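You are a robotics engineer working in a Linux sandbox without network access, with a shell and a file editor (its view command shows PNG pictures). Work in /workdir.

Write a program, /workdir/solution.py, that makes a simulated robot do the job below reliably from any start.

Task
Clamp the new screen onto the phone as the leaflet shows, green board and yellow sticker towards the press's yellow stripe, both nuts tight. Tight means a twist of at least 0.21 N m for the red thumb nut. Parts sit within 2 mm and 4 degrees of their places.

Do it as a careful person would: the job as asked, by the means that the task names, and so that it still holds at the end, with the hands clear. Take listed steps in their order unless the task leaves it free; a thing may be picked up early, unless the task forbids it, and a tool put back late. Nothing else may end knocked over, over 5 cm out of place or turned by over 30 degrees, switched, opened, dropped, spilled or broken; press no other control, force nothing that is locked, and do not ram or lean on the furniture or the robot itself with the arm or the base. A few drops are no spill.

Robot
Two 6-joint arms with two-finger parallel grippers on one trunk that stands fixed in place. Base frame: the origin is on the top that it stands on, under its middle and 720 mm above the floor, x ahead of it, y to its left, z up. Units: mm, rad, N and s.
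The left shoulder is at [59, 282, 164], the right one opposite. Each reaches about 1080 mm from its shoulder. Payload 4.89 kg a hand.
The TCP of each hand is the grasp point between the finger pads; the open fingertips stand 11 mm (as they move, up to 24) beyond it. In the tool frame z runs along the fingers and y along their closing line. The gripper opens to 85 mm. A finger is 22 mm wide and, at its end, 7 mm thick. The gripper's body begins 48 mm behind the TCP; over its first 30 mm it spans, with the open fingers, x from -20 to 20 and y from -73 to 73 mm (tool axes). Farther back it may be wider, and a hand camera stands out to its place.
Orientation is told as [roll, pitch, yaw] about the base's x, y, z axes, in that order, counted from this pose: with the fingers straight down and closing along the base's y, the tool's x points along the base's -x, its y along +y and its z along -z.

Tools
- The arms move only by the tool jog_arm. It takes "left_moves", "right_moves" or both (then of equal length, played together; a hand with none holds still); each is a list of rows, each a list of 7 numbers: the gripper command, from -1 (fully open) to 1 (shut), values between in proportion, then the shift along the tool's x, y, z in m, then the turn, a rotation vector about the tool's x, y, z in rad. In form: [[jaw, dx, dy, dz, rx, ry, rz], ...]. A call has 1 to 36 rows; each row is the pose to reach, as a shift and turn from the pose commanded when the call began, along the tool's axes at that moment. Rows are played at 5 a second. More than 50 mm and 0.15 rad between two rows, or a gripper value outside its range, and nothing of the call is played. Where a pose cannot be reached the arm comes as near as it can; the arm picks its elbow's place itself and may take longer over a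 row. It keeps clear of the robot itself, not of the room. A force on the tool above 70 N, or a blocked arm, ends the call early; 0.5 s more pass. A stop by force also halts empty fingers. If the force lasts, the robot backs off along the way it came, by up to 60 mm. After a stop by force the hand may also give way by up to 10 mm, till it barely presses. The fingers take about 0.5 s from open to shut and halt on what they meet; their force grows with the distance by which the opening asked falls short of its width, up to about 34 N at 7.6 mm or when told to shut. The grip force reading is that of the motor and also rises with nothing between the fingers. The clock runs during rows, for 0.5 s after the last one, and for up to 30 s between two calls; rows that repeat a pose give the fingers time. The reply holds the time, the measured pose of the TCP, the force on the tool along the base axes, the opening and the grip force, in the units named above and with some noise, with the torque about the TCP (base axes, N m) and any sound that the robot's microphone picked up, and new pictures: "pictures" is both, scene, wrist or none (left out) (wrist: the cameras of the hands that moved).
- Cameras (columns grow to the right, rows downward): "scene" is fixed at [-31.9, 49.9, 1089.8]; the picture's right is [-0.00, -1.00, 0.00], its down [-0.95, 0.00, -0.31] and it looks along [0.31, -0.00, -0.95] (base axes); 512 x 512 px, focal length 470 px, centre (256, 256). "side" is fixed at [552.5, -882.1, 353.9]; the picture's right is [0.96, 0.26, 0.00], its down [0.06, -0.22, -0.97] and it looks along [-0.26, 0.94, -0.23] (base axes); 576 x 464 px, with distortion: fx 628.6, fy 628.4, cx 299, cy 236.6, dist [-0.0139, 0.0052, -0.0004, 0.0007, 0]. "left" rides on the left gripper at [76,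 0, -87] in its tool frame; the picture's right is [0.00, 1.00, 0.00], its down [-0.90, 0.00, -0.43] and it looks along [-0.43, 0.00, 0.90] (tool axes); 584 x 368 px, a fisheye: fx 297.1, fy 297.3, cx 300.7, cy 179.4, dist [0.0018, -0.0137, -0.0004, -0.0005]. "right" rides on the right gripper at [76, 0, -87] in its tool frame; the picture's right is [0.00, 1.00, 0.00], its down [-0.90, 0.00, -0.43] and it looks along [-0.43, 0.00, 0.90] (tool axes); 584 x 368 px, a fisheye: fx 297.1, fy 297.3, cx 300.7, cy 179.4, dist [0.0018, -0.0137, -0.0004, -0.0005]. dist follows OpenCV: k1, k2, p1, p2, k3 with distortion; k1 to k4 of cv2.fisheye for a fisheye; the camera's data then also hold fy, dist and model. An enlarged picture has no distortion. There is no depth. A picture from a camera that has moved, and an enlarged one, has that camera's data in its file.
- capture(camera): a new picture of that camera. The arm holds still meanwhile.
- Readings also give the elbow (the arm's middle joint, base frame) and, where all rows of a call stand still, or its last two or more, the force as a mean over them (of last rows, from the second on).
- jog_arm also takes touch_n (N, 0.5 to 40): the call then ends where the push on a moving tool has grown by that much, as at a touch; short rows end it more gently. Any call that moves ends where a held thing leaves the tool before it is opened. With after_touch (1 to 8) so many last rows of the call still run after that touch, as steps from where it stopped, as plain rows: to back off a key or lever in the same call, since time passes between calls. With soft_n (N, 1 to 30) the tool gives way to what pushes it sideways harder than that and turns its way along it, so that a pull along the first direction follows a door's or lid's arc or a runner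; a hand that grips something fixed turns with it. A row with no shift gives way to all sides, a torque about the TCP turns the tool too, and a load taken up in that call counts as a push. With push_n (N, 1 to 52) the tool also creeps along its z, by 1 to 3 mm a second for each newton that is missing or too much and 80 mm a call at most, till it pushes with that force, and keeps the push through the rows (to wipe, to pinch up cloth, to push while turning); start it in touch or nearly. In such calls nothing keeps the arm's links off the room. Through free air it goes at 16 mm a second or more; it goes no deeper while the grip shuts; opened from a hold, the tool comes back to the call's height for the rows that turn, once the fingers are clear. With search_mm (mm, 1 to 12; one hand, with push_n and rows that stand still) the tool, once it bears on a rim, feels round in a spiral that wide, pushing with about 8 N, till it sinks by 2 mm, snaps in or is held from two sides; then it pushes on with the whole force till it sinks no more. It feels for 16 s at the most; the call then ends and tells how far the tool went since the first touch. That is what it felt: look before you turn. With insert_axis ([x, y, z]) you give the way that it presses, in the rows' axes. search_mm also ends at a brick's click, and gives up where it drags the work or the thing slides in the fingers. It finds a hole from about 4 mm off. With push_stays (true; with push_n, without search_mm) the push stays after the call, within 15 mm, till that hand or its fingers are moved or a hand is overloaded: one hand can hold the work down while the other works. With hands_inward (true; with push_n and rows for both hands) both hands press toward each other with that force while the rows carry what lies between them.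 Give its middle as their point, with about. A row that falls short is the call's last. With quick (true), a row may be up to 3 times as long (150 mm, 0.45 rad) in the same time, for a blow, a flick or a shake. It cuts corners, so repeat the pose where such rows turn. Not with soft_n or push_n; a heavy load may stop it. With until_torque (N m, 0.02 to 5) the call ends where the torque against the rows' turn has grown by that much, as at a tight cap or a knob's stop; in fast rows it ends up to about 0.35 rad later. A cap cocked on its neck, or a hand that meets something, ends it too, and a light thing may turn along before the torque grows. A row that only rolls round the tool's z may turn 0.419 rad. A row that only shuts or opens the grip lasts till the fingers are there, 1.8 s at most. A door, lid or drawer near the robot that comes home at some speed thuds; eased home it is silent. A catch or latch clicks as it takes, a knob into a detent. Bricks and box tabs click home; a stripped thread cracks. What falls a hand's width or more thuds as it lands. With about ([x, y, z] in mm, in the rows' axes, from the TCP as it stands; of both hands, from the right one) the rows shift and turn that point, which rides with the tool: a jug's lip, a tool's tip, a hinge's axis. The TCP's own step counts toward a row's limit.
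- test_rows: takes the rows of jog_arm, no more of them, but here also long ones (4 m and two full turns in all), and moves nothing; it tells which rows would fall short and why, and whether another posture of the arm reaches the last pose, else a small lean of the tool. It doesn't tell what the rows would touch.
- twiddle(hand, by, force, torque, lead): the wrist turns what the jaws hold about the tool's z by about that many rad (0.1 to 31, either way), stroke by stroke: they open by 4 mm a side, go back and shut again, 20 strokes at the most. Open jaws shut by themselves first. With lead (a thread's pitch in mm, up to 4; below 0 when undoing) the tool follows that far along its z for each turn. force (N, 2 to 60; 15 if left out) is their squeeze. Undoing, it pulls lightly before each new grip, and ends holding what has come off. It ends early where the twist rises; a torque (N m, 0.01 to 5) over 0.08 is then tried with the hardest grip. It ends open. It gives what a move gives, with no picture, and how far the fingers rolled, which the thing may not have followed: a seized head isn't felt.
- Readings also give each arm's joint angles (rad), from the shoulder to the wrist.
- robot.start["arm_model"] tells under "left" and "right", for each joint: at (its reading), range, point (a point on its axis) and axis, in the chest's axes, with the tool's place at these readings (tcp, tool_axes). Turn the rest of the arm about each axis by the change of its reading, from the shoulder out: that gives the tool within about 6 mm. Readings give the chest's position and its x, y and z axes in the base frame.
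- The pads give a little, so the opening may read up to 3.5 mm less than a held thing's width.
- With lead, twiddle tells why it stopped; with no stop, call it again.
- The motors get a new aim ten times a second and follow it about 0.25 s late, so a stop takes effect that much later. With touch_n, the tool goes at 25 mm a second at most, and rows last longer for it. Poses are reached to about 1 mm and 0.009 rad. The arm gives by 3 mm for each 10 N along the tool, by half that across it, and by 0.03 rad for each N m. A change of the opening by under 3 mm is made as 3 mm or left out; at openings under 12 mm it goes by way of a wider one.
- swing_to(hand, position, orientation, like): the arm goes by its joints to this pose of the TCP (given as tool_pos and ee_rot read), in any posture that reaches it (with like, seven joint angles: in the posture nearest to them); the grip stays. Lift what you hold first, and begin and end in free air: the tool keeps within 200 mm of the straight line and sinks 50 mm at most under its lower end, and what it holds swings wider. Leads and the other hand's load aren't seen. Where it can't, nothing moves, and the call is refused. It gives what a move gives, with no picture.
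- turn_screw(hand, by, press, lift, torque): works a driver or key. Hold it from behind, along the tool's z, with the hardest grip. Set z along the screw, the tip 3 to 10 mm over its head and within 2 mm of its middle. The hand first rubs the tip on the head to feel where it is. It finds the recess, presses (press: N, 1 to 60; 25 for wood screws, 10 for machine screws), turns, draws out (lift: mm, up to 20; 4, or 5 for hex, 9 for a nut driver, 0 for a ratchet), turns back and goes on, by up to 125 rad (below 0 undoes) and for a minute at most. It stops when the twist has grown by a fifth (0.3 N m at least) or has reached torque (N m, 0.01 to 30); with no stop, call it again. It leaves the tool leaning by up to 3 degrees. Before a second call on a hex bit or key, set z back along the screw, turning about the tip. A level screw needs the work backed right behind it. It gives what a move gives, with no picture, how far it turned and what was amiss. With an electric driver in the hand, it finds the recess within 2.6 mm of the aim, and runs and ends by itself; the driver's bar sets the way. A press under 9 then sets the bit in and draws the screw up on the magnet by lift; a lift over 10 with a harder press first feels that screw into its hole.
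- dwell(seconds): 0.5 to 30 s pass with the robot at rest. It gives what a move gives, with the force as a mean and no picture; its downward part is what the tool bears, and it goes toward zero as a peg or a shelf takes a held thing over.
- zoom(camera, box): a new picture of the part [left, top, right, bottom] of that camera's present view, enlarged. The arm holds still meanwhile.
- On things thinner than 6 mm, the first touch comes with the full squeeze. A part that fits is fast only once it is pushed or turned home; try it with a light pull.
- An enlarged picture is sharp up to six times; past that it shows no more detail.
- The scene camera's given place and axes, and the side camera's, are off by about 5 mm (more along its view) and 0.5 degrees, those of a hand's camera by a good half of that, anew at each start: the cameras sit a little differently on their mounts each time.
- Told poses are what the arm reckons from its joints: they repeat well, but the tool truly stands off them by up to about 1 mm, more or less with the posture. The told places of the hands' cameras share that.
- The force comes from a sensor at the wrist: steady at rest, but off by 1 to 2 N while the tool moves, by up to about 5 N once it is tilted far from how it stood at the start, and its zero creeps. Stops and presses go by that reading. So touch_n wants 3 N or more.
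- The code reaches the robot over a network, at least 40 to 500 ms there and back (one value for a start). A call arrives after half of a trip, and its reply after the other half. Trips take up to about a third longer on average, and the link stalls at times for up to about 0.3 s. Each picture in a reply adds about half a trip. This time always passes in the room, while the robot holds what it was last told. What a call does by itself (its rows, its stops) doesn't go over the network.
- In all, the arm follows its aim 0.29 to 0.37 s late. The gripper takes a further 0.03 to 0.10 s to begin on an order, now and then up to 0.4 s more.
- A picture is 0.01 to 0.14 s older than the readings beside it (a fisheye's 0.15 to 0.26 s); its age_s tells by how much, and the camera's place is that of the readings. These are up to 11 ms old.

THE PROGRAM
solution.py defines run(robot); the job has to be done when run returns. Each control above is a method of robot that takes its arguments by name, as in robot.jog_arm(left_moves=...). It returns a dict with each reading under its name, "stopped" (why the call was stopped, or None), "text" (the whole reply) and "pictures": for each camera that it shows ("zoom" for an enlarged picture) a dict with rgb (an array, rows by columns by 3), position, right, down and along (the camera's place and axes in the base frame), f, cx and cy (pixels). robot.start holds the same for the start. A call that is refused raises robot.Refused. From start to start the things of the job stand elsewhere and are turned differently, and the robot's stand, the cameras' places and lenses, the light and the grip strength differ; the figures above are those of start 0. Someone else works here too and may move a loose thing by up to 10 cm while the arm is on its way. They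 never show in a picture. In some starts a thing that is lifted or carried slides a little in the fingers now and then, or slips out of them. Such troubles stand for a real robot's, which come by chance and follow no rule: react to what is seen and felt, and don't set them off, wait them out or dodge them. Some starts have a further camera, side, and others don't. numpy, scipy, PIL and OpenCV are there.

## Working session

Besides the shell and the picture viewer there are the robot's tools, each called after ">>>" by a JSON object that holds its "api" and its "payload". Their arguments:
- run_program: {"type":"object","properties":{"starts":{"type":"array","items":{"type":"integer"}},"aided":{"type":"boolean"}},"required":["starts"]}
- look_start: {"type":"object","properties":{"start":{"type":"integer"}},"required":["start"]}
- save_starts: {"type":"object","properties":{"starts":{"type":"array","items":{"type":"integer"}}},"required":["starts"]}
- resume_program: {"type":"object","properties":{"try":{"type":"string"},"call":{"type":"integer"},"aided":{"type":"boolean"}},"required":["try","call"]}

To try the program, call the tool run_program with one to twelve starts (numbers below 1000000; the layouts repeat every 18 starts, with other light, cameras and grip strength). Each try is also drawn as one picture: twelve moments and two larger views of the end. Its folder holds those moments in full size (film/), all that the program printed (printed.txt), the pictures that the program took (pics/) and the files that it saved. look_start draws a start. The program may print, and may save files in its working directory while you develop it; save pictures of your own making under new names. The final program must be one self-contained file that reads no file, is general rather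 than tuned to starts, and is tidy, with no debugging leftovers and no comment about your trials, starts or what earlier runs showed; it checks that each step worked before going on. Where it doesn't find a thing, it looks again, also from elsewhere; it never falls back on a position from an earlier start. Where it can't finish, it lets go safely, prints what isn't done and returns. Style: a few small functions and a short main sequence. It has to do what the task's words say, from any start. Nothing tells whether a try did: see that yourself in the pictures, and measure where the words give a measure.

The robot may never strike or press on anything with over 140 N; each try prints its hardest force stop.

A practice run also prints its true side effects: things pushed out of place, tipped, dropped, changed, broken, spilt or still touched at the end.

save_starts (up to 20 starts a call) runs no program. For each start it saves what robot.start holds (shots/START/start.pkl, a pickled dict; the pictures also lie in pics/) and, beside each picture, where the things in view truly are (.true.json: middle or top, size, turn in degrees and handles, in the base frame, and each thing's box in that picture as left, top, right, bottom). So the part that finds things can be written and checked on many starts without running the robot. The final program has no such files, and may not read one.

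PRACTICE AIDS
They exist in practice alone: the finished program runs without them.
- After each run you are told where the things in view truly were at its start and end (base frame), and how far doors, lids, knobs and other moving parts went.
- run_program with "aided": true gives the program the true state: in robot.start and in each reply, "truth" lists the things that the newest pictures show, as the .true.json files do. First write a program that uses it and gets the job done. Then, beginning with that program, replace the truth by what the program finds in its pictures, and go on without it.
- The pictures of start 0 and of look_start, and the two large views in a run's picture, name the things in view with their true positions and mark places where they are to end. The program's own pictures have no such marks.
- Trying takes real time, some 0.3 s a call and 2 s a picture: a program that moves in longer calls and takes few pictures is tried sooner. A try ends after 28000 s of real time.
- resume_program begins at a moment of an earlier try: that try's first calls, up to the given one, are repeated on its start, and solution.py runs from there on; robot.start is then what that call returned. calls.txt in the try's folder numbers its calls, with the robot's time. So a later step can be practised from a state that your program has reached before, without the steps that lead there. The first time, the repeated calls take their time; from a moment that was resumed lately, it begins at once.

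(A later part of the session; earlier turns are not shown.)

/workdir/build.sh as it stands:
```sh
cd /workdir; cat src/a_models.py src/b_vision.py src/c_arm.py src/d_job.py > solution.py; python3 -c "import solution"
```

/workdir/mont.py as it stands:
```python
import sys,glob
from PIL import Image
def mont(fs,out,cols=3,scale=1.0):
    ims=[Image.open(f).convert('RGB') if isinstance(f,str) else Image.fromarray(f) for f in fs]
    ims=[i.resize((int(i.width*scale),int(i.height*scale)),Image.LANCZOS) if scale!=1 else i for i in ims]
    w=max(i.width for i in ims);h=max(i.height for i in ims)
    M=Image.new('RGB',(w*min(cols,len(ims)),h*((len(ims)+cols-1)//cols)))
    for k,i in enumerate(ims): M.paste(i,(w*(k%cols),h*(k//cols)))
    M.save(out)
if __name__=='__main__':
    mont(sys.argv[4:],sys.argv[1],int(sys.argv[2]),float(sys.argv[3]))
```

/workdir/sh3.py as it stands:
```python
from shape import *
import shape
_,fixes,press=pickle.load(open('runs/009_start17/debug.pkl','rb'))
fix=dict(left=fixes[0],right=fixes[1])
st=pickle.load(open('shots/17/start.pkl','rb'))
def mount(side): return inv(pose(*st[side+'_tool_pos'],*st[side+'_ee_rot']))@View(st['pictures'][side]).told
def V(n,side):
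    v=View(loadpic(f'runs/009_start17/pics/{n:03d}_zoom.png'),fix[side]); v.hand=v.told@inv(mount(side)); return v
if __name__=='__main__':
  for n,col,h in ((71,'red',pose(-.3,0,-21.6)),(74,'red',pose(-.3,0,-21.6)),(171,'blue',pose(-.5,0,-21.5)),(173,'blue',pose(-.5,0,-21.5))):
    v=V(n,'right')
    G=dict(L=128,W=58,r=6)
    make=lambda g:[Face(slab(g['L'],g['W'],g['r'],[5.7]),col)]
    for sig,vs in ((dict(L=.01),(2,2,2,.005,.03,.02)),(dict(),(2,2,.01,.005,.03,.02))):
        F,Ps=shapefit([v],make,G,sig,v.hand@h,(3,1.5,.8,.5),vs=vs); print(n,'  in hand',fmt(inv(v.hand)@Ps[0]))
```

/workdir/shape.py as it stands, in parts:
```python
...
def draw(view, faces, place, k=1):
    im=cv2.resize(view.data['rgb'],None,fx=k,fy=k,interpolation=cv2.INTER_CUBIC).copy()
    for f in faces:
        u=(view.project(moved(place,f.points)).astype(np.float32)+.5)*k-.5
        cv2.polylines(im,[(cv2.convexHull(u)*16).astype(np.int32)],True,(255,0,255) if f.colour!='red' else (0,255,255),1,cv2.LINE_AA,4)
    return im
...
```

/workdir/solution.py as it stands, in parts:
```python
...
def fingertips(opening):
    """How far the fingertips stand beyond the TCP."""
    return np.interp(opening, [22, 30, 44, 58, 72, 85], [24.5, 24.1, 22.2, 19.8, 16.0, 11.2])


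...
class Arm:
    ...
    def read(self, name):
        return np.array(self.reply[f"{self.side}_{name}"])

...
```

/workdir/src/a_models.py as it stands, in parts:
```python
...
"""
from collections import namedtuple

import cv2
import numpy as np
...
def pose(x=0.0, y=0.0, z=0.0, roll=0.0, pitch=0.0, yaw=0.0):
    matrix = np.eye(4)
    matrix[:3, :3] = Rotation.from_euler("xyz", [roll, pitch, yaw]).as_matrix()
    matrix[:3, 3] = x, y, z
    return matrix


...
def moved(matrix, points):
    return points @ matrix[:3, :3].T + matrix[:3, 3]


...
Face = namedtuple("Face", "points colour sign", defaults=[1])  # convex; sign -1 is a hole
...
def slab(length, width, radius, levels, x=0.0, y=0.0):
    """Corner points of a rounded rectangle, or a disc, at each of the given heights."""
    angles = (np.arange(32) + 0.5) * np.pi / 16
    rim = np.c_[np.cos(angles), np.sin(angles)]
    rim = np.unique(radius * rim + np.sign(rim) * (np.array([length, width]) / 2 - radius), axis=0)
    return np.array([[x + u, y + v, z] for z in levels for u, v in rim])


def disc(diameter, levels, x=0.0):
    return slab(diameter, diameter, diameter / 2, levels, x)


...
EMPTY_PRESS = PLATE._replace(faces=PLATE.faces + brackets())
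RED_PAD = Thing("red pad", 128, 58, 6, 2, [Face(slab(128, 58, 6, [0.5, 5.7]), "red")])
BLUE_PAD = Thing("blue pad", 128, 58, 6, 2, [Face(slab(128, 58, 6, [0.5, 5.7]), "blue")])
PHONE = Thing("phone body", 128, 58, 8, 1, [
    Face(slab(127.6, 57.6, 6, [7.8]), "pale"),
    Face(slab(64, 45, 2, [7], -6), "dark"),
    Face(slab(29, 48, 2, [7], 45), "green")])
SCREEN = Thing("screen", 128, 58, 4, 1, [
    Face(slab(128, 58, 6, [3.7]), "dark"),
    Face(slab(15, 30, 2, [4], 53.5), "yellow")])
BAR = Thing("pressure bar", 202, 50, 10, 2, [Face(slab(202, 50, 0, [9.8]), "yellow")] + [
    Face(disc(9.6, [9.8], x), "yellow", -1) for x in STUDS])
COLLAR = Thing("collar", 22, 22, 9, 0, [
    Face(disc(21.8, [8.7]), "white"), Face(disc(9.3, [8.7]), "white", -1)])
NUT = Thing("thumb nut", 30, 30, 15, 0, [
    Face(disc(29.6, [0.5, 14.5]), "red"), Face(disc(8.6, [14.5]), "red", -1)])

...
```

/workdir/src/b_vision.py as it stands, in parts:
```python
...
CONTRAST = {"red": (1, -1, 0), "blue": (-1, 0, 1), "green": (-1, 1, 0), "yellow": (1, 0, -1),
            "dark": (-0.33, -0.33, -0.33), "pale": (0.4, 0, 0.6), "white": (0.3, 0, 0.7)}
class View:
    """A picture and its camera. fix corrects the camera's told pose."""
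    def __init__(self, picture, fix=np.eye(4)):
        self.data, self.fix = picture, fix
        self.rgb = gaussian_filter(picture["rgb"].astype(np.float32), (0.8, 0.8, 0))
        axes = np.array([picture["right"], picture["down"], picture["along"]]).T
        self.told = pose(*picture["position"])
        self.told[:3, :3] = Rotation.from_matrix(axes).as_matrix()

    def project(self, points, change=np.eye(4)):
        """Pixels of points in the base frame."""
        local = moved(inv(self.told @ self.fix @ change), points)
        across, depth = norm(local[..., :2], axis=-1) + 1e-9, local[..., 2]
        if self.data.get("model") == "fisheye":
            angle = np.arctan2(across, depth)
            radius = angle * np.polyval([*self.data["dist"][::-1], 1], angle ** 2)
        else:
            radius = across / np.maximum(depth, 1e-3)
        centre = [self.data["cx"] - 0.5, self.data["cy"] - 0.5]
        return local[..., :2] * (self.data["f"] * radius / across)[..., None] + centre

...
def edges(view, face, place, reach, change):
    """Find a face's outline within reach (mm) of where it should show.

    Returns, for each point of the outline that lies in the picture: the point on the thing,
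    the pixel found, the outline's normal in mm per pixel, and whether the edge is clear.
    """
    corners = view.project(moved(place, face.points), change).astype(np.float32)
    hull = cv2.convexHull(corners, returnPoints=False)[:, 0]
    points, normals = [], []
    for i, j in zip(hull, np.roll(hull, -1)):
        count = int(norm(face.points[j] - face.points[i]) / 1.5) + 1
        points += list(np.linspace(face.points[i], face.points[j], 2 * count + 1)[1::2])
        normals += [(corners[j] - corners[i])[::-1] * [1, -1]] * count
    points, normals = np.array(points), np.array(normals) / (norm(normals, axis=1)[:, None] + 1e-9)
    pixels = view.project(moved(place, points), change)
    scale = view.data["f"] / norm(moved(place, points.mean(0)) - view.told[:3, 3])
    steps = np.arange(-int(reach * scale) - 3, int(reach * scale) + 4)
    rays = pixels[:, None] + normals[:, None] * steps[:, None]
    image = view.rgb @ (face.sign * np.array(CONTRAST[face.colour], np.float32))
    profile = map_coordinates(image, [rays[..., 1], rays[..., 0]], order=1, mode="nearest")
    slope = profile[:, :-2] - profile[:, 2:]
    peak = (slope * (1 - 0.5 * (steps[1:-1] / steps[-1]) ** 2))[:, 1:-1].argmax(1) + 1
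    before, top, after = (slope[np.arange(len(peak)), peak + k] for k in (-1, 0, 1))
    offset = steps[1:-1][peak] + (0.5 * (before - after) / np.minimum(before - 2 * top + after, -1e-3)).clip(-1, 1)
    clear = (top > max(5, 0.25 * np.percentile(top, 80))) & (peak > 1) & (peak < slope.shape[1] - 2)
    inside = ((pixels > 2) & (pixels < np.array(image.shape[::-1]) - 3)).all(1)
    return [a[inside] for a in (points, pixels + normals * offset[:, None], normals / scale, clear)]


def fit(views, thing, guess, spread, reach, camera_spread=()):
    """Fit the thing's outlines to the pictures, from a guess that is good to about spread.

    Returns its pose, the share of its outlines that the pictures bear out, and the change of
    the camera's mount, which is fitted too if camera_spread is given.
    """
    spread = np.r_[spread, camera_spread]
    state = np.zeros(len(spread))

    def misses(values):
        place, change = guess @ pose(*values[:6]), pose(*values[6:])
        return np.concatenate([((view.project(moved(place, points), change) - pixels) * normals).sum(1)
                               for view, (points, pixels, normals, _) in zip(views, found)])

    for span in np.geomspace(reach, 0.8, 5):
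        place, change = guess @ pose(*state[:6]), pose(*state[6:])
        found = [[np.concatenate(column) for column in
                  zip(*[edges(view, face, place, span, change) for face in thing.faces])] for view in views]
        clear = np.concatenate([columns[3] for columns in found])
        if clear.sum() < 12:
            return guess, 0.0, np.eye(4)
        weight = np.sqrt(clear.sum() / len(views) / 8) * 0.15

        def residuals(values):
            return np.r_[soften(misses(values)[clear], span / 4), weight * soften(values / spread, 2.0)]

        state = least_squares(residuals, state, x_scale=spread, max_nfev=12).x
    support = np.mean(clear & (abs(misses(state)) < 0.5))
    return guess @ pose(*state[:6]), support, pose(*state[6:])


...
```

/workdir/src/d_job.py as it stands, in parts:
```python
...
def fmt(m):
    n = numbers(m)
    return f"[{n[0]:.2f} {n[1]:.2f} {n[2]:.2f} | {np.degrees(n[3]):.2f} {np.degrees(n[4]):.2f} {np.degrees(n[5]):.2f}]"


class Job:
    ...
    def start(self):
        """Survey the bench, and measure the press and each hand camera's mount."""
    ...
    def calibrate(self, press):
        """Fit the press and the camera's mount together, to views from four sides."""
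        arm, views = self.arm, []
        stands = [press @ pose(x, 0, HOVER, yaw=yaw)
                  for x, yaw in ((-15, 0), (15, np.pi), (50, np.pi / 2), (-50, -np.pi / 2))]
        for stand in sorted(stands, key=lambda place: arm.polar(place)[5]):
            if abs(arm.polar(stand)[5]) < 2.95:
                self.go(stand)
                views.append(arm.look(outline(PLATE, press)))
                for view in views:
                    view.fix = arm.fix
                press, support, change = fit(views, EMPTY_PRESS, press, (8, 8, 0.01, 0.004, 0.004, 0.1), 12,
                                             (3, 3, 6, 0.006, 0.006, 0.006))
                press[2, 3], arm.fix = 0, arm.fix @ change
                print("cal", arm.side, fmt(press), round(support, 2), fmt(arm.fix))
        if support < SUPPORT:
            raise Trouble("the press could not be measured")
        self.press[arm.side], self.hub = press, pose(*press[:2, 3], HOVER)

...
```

View /workdir/v/a.png

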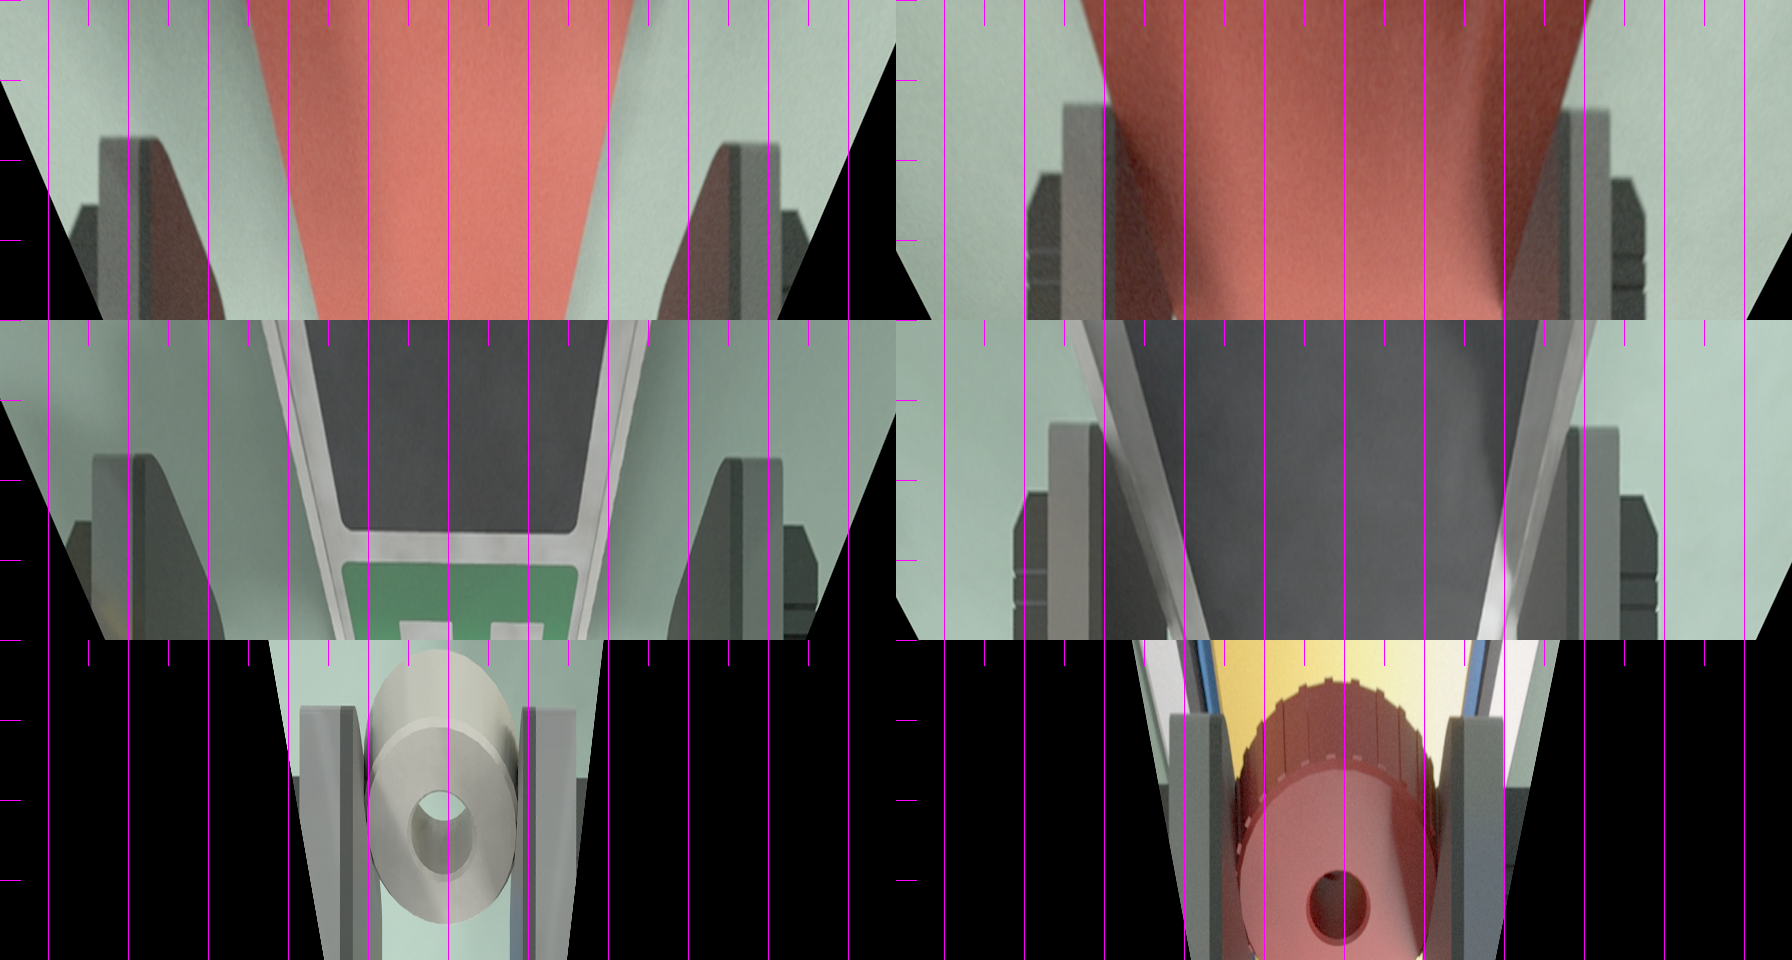

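```bash
cd /workdir && python3 - <<'EOF'
s=open('src/a_models.py').read()
s=s.replace('''    Face(slab(127.6, 57.6, 6, [7.8]), "pale"),
    Face(slab(64, 45, 2, [7], -6), "dark"),
    Face(slab(29, 48, 2, [7], 45), "green")])''','''    Face(slab(128, 58, 6, [7.9]), "pale"),
    Face(slab(66, 46, 2, [6.1], -8), "dark"),
    Face(slab(30, 50, 2, [6.1], 45), "green"),
    Face(slab(12, 8, 0, [6.1], -51), "yellow")])''')
s=s.replace('''    Face(slab(128, 58, 6, [3.7]), "dark"),
    Face(slab(15, 30, 2, [4], 53.5), "yellow")])''','''    Face(slab(127.9, 57.9, 6, [3.8]), "dark"),
    Face(slab(14.2, 30.2, 2, [4], 54.1), "yellow")])''')
s=s.replace('''Face(disc(21.8, [8.7]), "white"), Face(disc(9.3, [8.7]), "white", -1)])''','''Face(disc(22.1, [0.5, 8.5]), "white"), Face(disc(9, [8.5]), "white", -1)])''')
s=s.replace('''Face(disc(29.6, [0.5, 14.5]), "red"), Face(disc(8.6, [14.5]), "red", -1)])''','''Face(disc(30.2, [5.6, 14.5]), "red"), Face(disc(8.7, [14.6]), "red", -1)])''')
open('src/a_models.py','w').write(s)
s=open('src/b_vision.py').read()
s=s.replace('''        self.told[:3, :3] = Rotation.from_matrix(axes).as_matrix()
''','''        self.told[:3, :3] = Rotation.from_matrix(axes).as_matrix()
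        self.hidden = np.zeros(self.rgb.shape[:2], np.uint8)

    def behind(self, solids):
        """The same view, with whatever lies behind these convex solids left out."""
        view = copy(self)
        view.hidden = self.hidden.copy()
        for points in solids:
            hull = cv2.convexHull(self.project(points).clip(-9999, 9999).astype(np.int32))
            cv2.fillConvexPoly(view.hidden, hull, 1)
            cv2.polylines(view.hidden, [hull], True, 1, int(self.data["f"] / 100) + 2)
        return view
''')
s=s.replace('''    return [a[inside] for a in''','''    inside &= map_coordinates(view.hidden, pixels.T[::-1], order=0) == 0
    return [a[inside] for a in''')
s=s.replace('''def fit(views, thing, guess, spread, reach, camera_spread=()):''','''def fit(views, thing, guess, spread, reach, squeeze=1e-6, camera_spread=()):''')
s=s.replace('''    spread = np.r_[spread, camera_spread]
    state = np.zeros(len(spread))

    def misses(values):
        place, change = guess @ pose(*values[:6]), pose(*values[6:])
''','''    spread = np.r_[spread, squeeze, camera_spread]
    state = np.zeros(len(spread))

    def unpack(values):
        return guess @ pose(*values[:6]) @ np.diag([1, 1 + values[6], 1, 1]), pose(*values[7:])

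    def misses(values):
        place, change = unpack(values)
''')
s=s.replace('''        place, change = guess @ pose(*state[:6]), pose(*state[6:])
''','''        place, change = unpack(state)
''')
s=s.replace('support, pose(*state[6:])','support, pose(*state[7:])')
open('src/b_vision.py','w').write(s)
s=open('src/a_models.py').read()
s=s.replace("from collections import namedtuple\n","from collections import namedtuple\nfrom copy import copy\n")
open('src/a_models.py','w').write(s)
s=open('src/d_job.py').read()
s=s.replace("""0.1), 12,
                                             (3, 3, 6""","""0.1), 12,
                                             camera_spread=(3, 3, 6""")
open('src/d_job.py','w').write(s)
EOF
bash build.sh; cat > sh5.py <<'EOF'
from sh3 import *
import solution as S
def fingers(hand,w):
    tip=fingertips(w)
    return [moved(hand,np.r_[S.slab(22,7,0,[-tip+2],0,s*(w/2+3.5)),S.slab(26,14,0,[-4],0,s*(w/2+7)),S.slab(36,50,0,[25,45],0,s*(w/2+20))]) for s in (1,-1)]
ims=[]
HELD=(4,2,2,.01,.08,.02)
for n,side,th,h,zs in ((71,'right',RED_PAD,-21.6,16),(74,'right',RED_PAD,-21.6,16),(106,'left',PHONE,-21.4,22),(108,'left',PHONE,-21.4,22),(130,'left',SCREEN,-21,30),(132,'left',SCREEN,-21,30),(171,'right',BLUE_PAD,-21.5,34),(173,'right',BLUE_PAD,-21.5,34),(193,'right',BAR,-24,40),(196,'right',BAR,-24,40)):
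    v=V(n,side); P0=press[side]
    g=v.hand@pose(0,-1,h)
    if th.ways==1 and (inv(P0)@g)[0,0]<0: g=g@pose(yaw=np.pi)
    if th is PHONE: g=g@pose(4)
    seen,sup,_=S.fit([v],th,g,HELD,6,squeeze=.05 if 'pad' in th.name else 1e-6)
    cov=fingers(v.hand,th.width)+[moved(seen,S.slab(th.length,th.width,6,[0,th.height]))]
    if zs>16: cov.append(moved(P0,S.slab(128,58,6,[16,zs])))
    vb=v.behind(cov)
    P,s2,_=S.fit([vb],EMPTY_PRESS,P0,(2,2,.5,.002,.002,.02),3)
    print(n,th.name,'held',fmt(inv(v.hand)@seen),round(sup,2),'press',fmt(inv(P0)@P),round(s2,2),'rel',fmt(inv(P)@seen))
    im=draw(v,EMPTY_PRESS.faces,P); im[vb.hidden>0]//=2; ims.append(im)
mont(ims,'v/a.png',4,.8)
for C in ((.3,0,.7),(1,-1,0),(1.5,-2,.8),(1,-2,1)):
  S.CONTRAST['white']=C
  for n,side,th,h in ((224,'left',COLLAR,-26.5),(226,'left',COLLAR,-26.5),(246,'left',COLLAR,-26.5),(249,'left',COLLAR,-26.5),(276,'right',NUT,-26.8),(278,'right',NUT,-26.8),(302,'right',NUT,-26.8),(304,'right',NUT,-26.8)):
    if th is NUT and C[0]!=.3: continue
    v=V(n,side)
    seen,sup,_=S.fit([v],th,v.hand@pose(0,-1,h),(4,2,2,.005,.03,.001),4)
    print(C,n,th.name,fmt(inv(v.hand)@seen),round(sup,2))
EOF
python3 sh5.py
```

```text
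71 red pad held [1.11 -1.02 -22.13 | -0.08 -0.02 -0.28] 0.88 press [-0.11 0.35 -0.14 | -0.01 -0.01 0.02] 0.78 rel [-0.06 -0.13 114.01 | -0.24 -0.26 0.00]
74 red pad held [1.43 -1.08 -22.34 | -0.05 -0.02 -0.31] 0.81 press [0.00 0.29 0.21 | -0.03 0.04 -0.03] 0.89 rel [-2.00 2.22 44.15 | 0.19 1.26 0.05]
106 phone body held [4.14 -1.26 -23.68 | -0.02 1.07 -0.17] 0.91 press [-0.10 -0.15 0.17 | -0.04 0.01 -0.01] 0.86 rel [2.64 0.25 111.33 | 0.08 1.49 -0.28]
108 phone body held [4.12 -1.24 -23.66 | -0.02 1.09 -0.18] 0.83 press [0.11 0.01 0.13 | -0.02 0.03 0.04] 0.89 rel [2.84 2.13 40.44 | 0.16 0.95 -0.35]
130 screen held [-0.66 -1.16 -20.51 | 0.28 0.48 -0.08] 0.93 press [-0.30 -0.31 -0.04 | -0.03 -0.00 -0.12] 0.81 rel [-0.38 0.22 114.55 | 0.01 0.45 0.11]
132 screen held [-0.77 -1.18 -20.25 | 0.26 3.04 -0.13] 0.71 press [-0.16 0.09 -0.07 | -0.01 0.02 0.06] 0.86 rel [-1.12 1.49 45.10 | 0.02 2.57 -0.07]
171 blue pad held [-0.46 -0.97 -21.94 | -0.03 0.09 -0.30] 0.9 press [-0.02 -0.05 -0.07 | -0.02 -0.00 0.03] 0.77 rel [-1.35 0.36 112.62 | 0.16 -0.32 -0.49]
173 blue pad held [-0.33 -1.02 -21.96 | -0.03 -0.67 -0.34] 0.9 press [-0.01 0.28 0.29 | -0.02 0.05 -0.02] 0.89 rel [-1.35 1.27 45.69 | 0.02 -0.03 0.48]
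193 pressure bar held [2.22 -1.02 -23.94 | -0.07 0.11 -0.13] 0.95 press [0.00 0.00 0.00 | -0.00 0.00 -0.00] 0.0 rel [0.10 0.89 111.02 | -0.03 0.17 -0.33]
196 pressure bar held [2.21 -0.98 -24.11 | -0.06 0.02 -0.14] 0.96 press [0.00 0.00 0.00 | -0.00 0.00 -0.00] 0.0 rel [-1.30 1.29 80.99 | 0.10 -0.30 0.15]
(0.3, 0, 0.7) 224 collar [-1.74 -1.31 -26.67 | -0.01 0.22 0.00] 0.74
(0.3, 0, 0.7) 226 collar [-1.73 -1.30 -26.65 | 0.00 -0.01 0.00] 0.76
(0.3, 0, 0.7) 246 collar [-0.99 -1.22 -27.62 | 0.01 -0.30 0.00] 0.64
(0.3, 0, 0.7) 249 collar [-1.42 -1.23 -26.94 | 0.01 -0.40 0.00] 0.66
(0.3, 0, 0.7) 276 thumb nut [0.12 -0.92 -27.19 | -0.06 3.26 0.00] 0.69
(0.3, 0, 0.7) 278 thumb nut [0.03 -0.90 -27.12 | -0.06 3.37 0.00] 0.63
(0.3, 0, 0.7) 302 thumb nut [2.23 -0.94 -27.56 | -0.05 0.47 -0.00] 0.83
(0.3, 0, 0.7) 304 thumb nut [2.12 -0.91 -27.41 | -0.05 0.49 -0.00] 0.78
(1, -1, 0) 224 collar [-8.13 -2.99 -10.55 | 0.01 -13.98 -0.00] 0.13
(1, -1, 0) 226 collar [-8.27 -2.84 -10.42 | 0.01 -13.31 -0.00] 0.13
(1, -1, 0) 246 collar [-1.59 -1.28 -26.77 | 0.01 0.43 -0.00] 0.54
(1, -1, 0) 249 collar [-1.63 -1.25 -26.67 | 0.01 0.48 -0.00] 0.43
(1.5, -2, 0.8) 224 collar [-3.24 -1.54 -24.91 | 0.00 0.72 0.00] 0.51
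(1.5, -2, 0.8) 226 collar [-1.75 -1.38 -26.61 | -0.01 -0.11 0.00] 0.4
(1.5, -2, 0.8) 246 collar [-1.31 -1.26 -27.12 | 0.01 -0.09 -0.00] 0.82
(1.5, -2, 0.8) 249 collar [-1.30 -1.27 -27.07 | 0.00 -0.04 -0.00] 0.69
(1, -2, 1) 224 collar [-1.75 -1.28 -26.72 | -0.01 0.30 -0.00] 0.54
(1, -2, 1) 226 collar [-1.82 -1.25 -26.61 | -0.01 0.40 -0.00] 0.42
(1, -2, 1) 246 collar [-1.60 -1.28 -26.76 | 0.01 0.44 -0.00] 0.55
(1, -2, 1) 249 collar [-1.67 -1.25 -26.60 | 0.01 0.43 -0.00] 0.47
```

View /workdir/v/a.png

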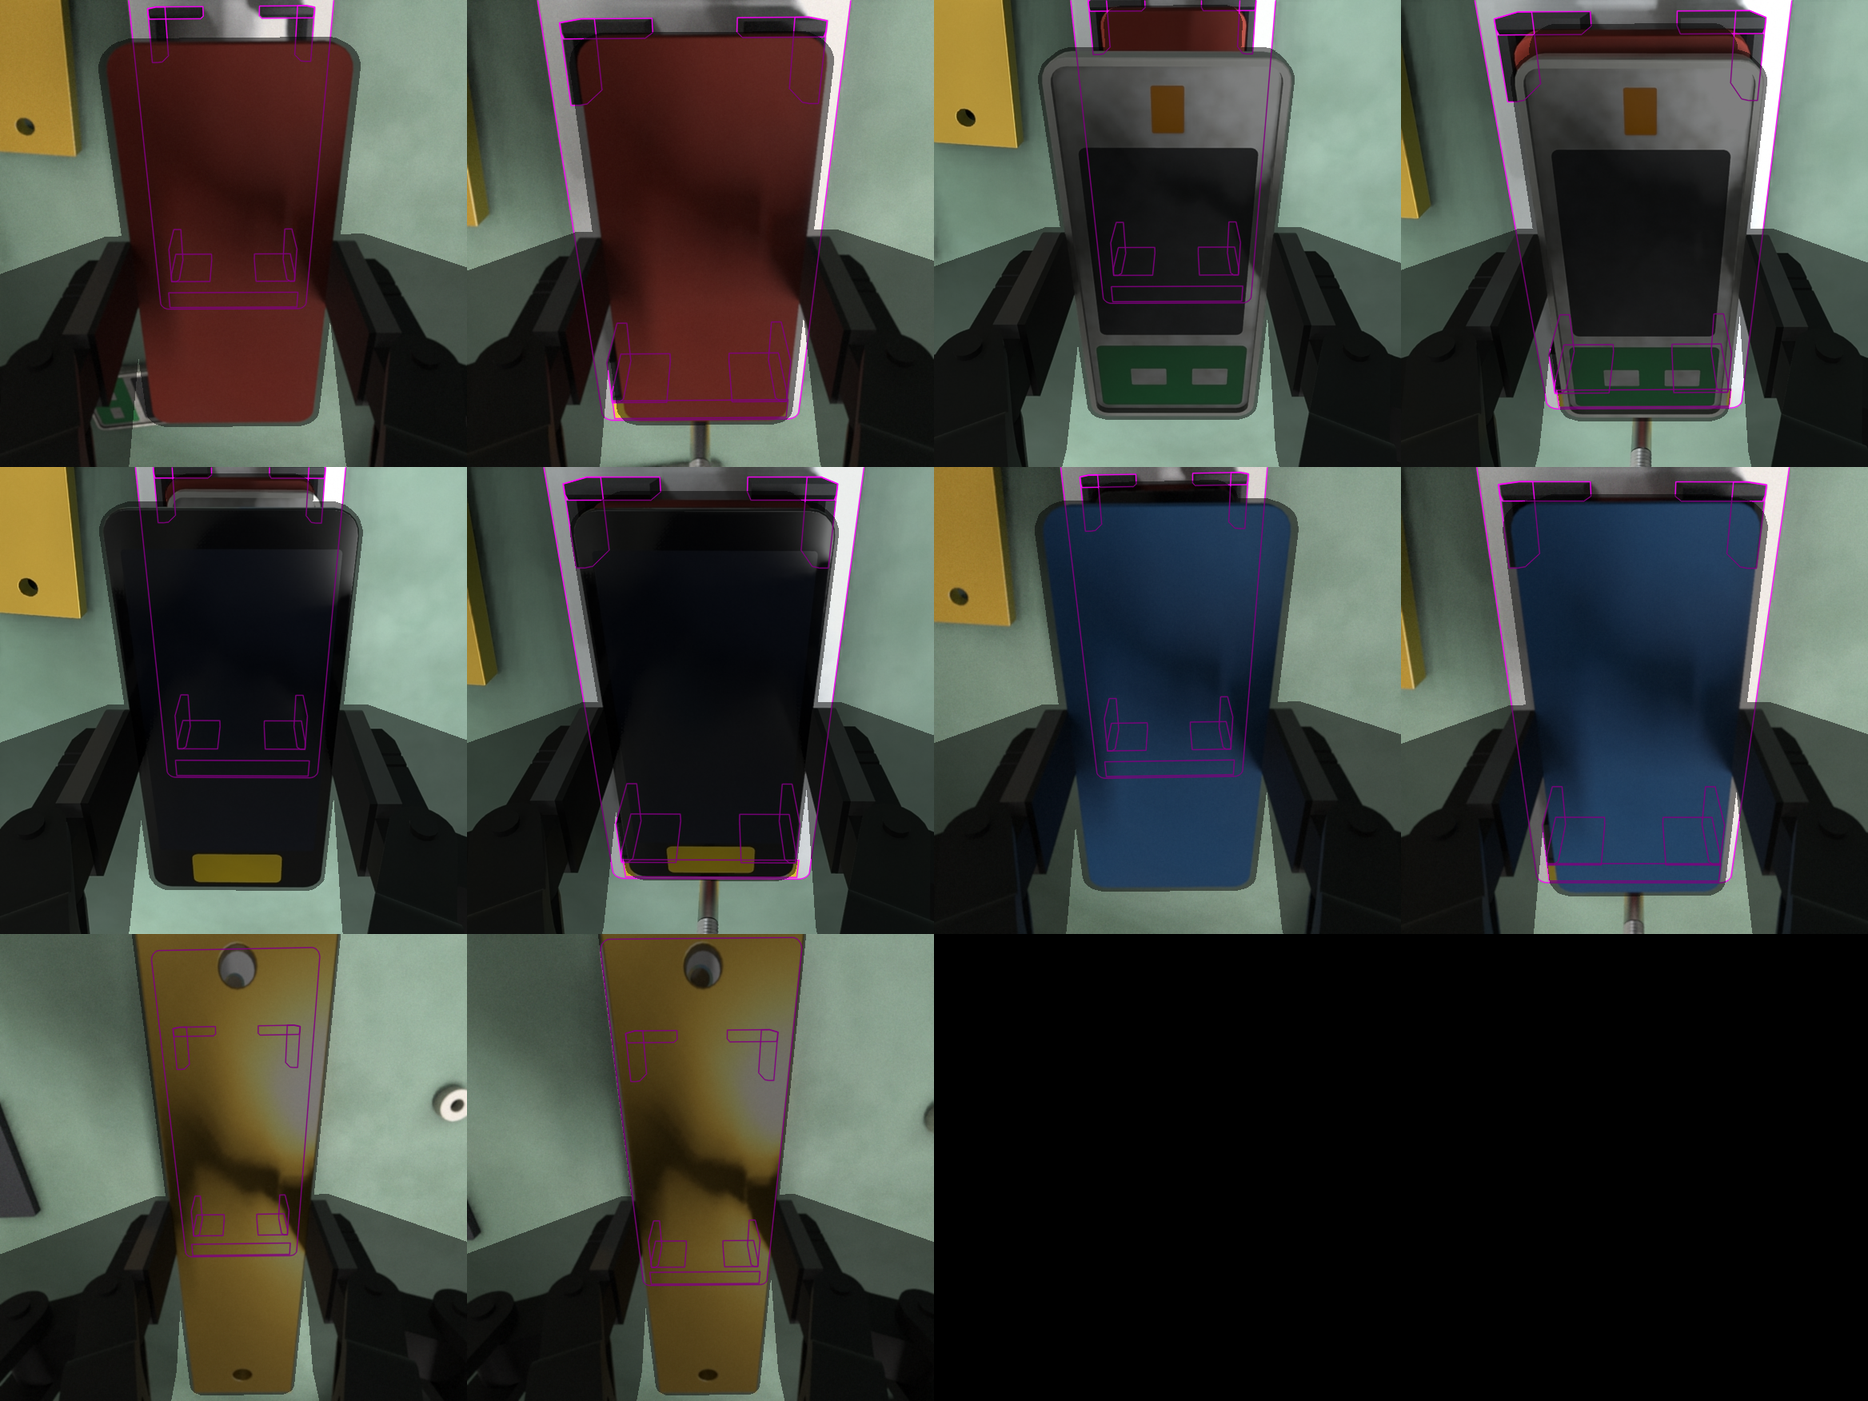

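```bash
cd /workdir && sed -n 44,62p runs/009_start17/calls.txt | cut -c1-200; cat > sh6.py <<'EOF'
from sh3 import *
for n,side in ((71,'right'),(74,'right'),(83,'right'),(106,'left'),(108,'left'),(117,'left'),(130,'left'),(132,'left'),(140,'left'),(171,'right'),(173,'right'),(182,'right'),(193,'right'),(196,'right')):
    v=V(n,side); print(n,fmt(inv(press[side])@v.hand), fmt(mount(side)))
EOF
python3 sh6.py
```

```text
44 152.8 s zoom
45 154.3 s jog_arm
46 156.5 s jog_arm
47 158.9 s jog_arm
48 161.1 s jog_arm
49 164.4 s jog_arm
50 164.6 s zoom
51 167.3 s jog_arm
52 167.6 s zoom
53 169.2 s jog_arm
54 171.7 s jog_arm
55 173.2 s jog_arm
56 174.8 s jog_arm
57 176.2 s jog_arm
58 178.0 s jog_arm
59 180.4 s jog_arm
60 180.6 s zoom
61 201.6 s jog_arm
62 207.3 s jog_arm
71 [-1.41 1.34 135.99 | -0.18 -0.26 0.31] [-76.13 -1.37 86.05 | 154.58 -0.10 89.98]
74 [-2.89 3.52 66.73 | 0.22 1.32 0.33] [-76.13 -1.37 86.05 | 154.58 -0.10 89.98]
83 [-16.92 2.17 135.63 | 0.06 -0.12 0.58] [-76.13 -1.37 86.05 | 154.58 -0.10 89.98]
106 [-1.42 1.41 135.21 | 0.06 0.42 -0.12] [-76.80 -1.20 86.20 | 154.55 -0.05 90.01]
108 [-1.19 3.33 64.22 | 0.17 -0.10 -0.14] [-76.80 -1.20 86.20 | 154.55 -0.05 90.01]
117 [-16.17 1.52 134.97 | 0.12 -0.42 0.37] [-76.80 -1.20 86.20 | 154.55 -0.05 90.01]
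130 [-0.04 1.24 135.01 | -0.29 -0.03 0.07] [-76.80 -1.20 86.20 | 154.55 -0.05 90.01]
132 [-0.67 2.86 65.29 | -0.26 -0.46 0.14] [-76.80 -1.20 86.20 | 154.55 -0.05 90.01]
140 [-15.06 2.31 135.34 | 0.48 -0.02 -0.19] [-76.80 -1.20 86.20 | 154.55 -0.05 90.01]
171 [-1.07 1.25 134.50 | 0.17 -0.41 -0.15] [-76.13 -1.37 86.05 | 154.58 -0.10 89.98]
173 [-0.74 2.57 67.94 | 0.04 0.69 0.80] [-76.13 -1.37 86.05 | 154.58 -0.10 89.98]
182 [-16.20 1.81 135.36 | 0.14 0.53 0.06] [-76.13 -1.37 86.05 | 154.58 -0.10 89.98]
193 [-2.09 1.89 134.97 | 0.04 0.06 -0.20] [-76.13 -1.37 86.05 | 154.58 -0.10 89.98]
196 [-3.65 2.19 105.09 | 0.16 -0.33 0.29] [-76.13 -1.37 86.05 | 154.58 -0.10 89.98]
```

```bash
cd /workdir && cat > sh7.py <<'EOF'
from shape import *
log,fix=pickle.load(open('runs/010_start17/log.pkl','rb'))
for w in ('nut','phone'):
  for d,s,P in log[w]:
    v=View(d); m=inv(P)@v.told; print(s,np.round(m[:3,3],2))
for n in (0,1,2,17,35):
  st=pickle.load(open(f'shots/{n}/start.pkl','rb'))
  for side in ('left','right'): print(n,side,fmt(inv(pose(*st[side+'_tool_pos'],*st[side+'_ee_rot']))@View(st['pictures'][side]).told))
EOF
python3 sh7.py
```

```text
right [-7.483e+01 -4.000e-02  8.655e+01]
right [-7.463e+01 -4.000e-02  8.635e+01]
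right [-76.46  -1.72  86.2 ]
right [-76.56  -1.52  86.  ]
right [-77.9    0.23  86.4 ]
right [-78.     0.33  86.3 ]
right [-76.1    1.37  86.1 ]
right [-76.    1.3  86. ]
left [-75.61   1.02  86.1 ]
left [-75.7    1.14  86.2 ]
left [-75.32  -0.87  86.2 ]
left [-75.44  -0.35  86.4 ]
left [-76.93  -1.26  86.44]
left [-76.81  -1.18  86.24]
left [-77.05   0.63  86.2 ]
left [-77.35   0.67  86.4 ]
0 left [-75.20 0.60 86.50 | 154.48 0.06 90.01]
0 right [-75.40 1.00 86.20 | 154.49 0.01 89.98]
1 left [-77.03 0.65 86.25 | 154.48 0.01 89.91]
1 right [-77.00 0.23 86.50 | 154.48 -0.05 89.98]
2 left [-75.80 -0.70 86.60 | 154.50 0.03 89.99]
2 right [-75.60 -0.45 86.30 | 154.47 -0.03 90.06]
17 left [-76.80 -1.20 86.20 | 154.55 -0.05 90.01]
17 right [-76.13 -1.37 86.05 | 154.58 -0.10 89.98]
35 left [-75.40 -0.95 86.60 | 154.57 -0.04 89.98]
35 right [-75.00 -0.55 86.10 | 154.52 -0.09 89.98]
```

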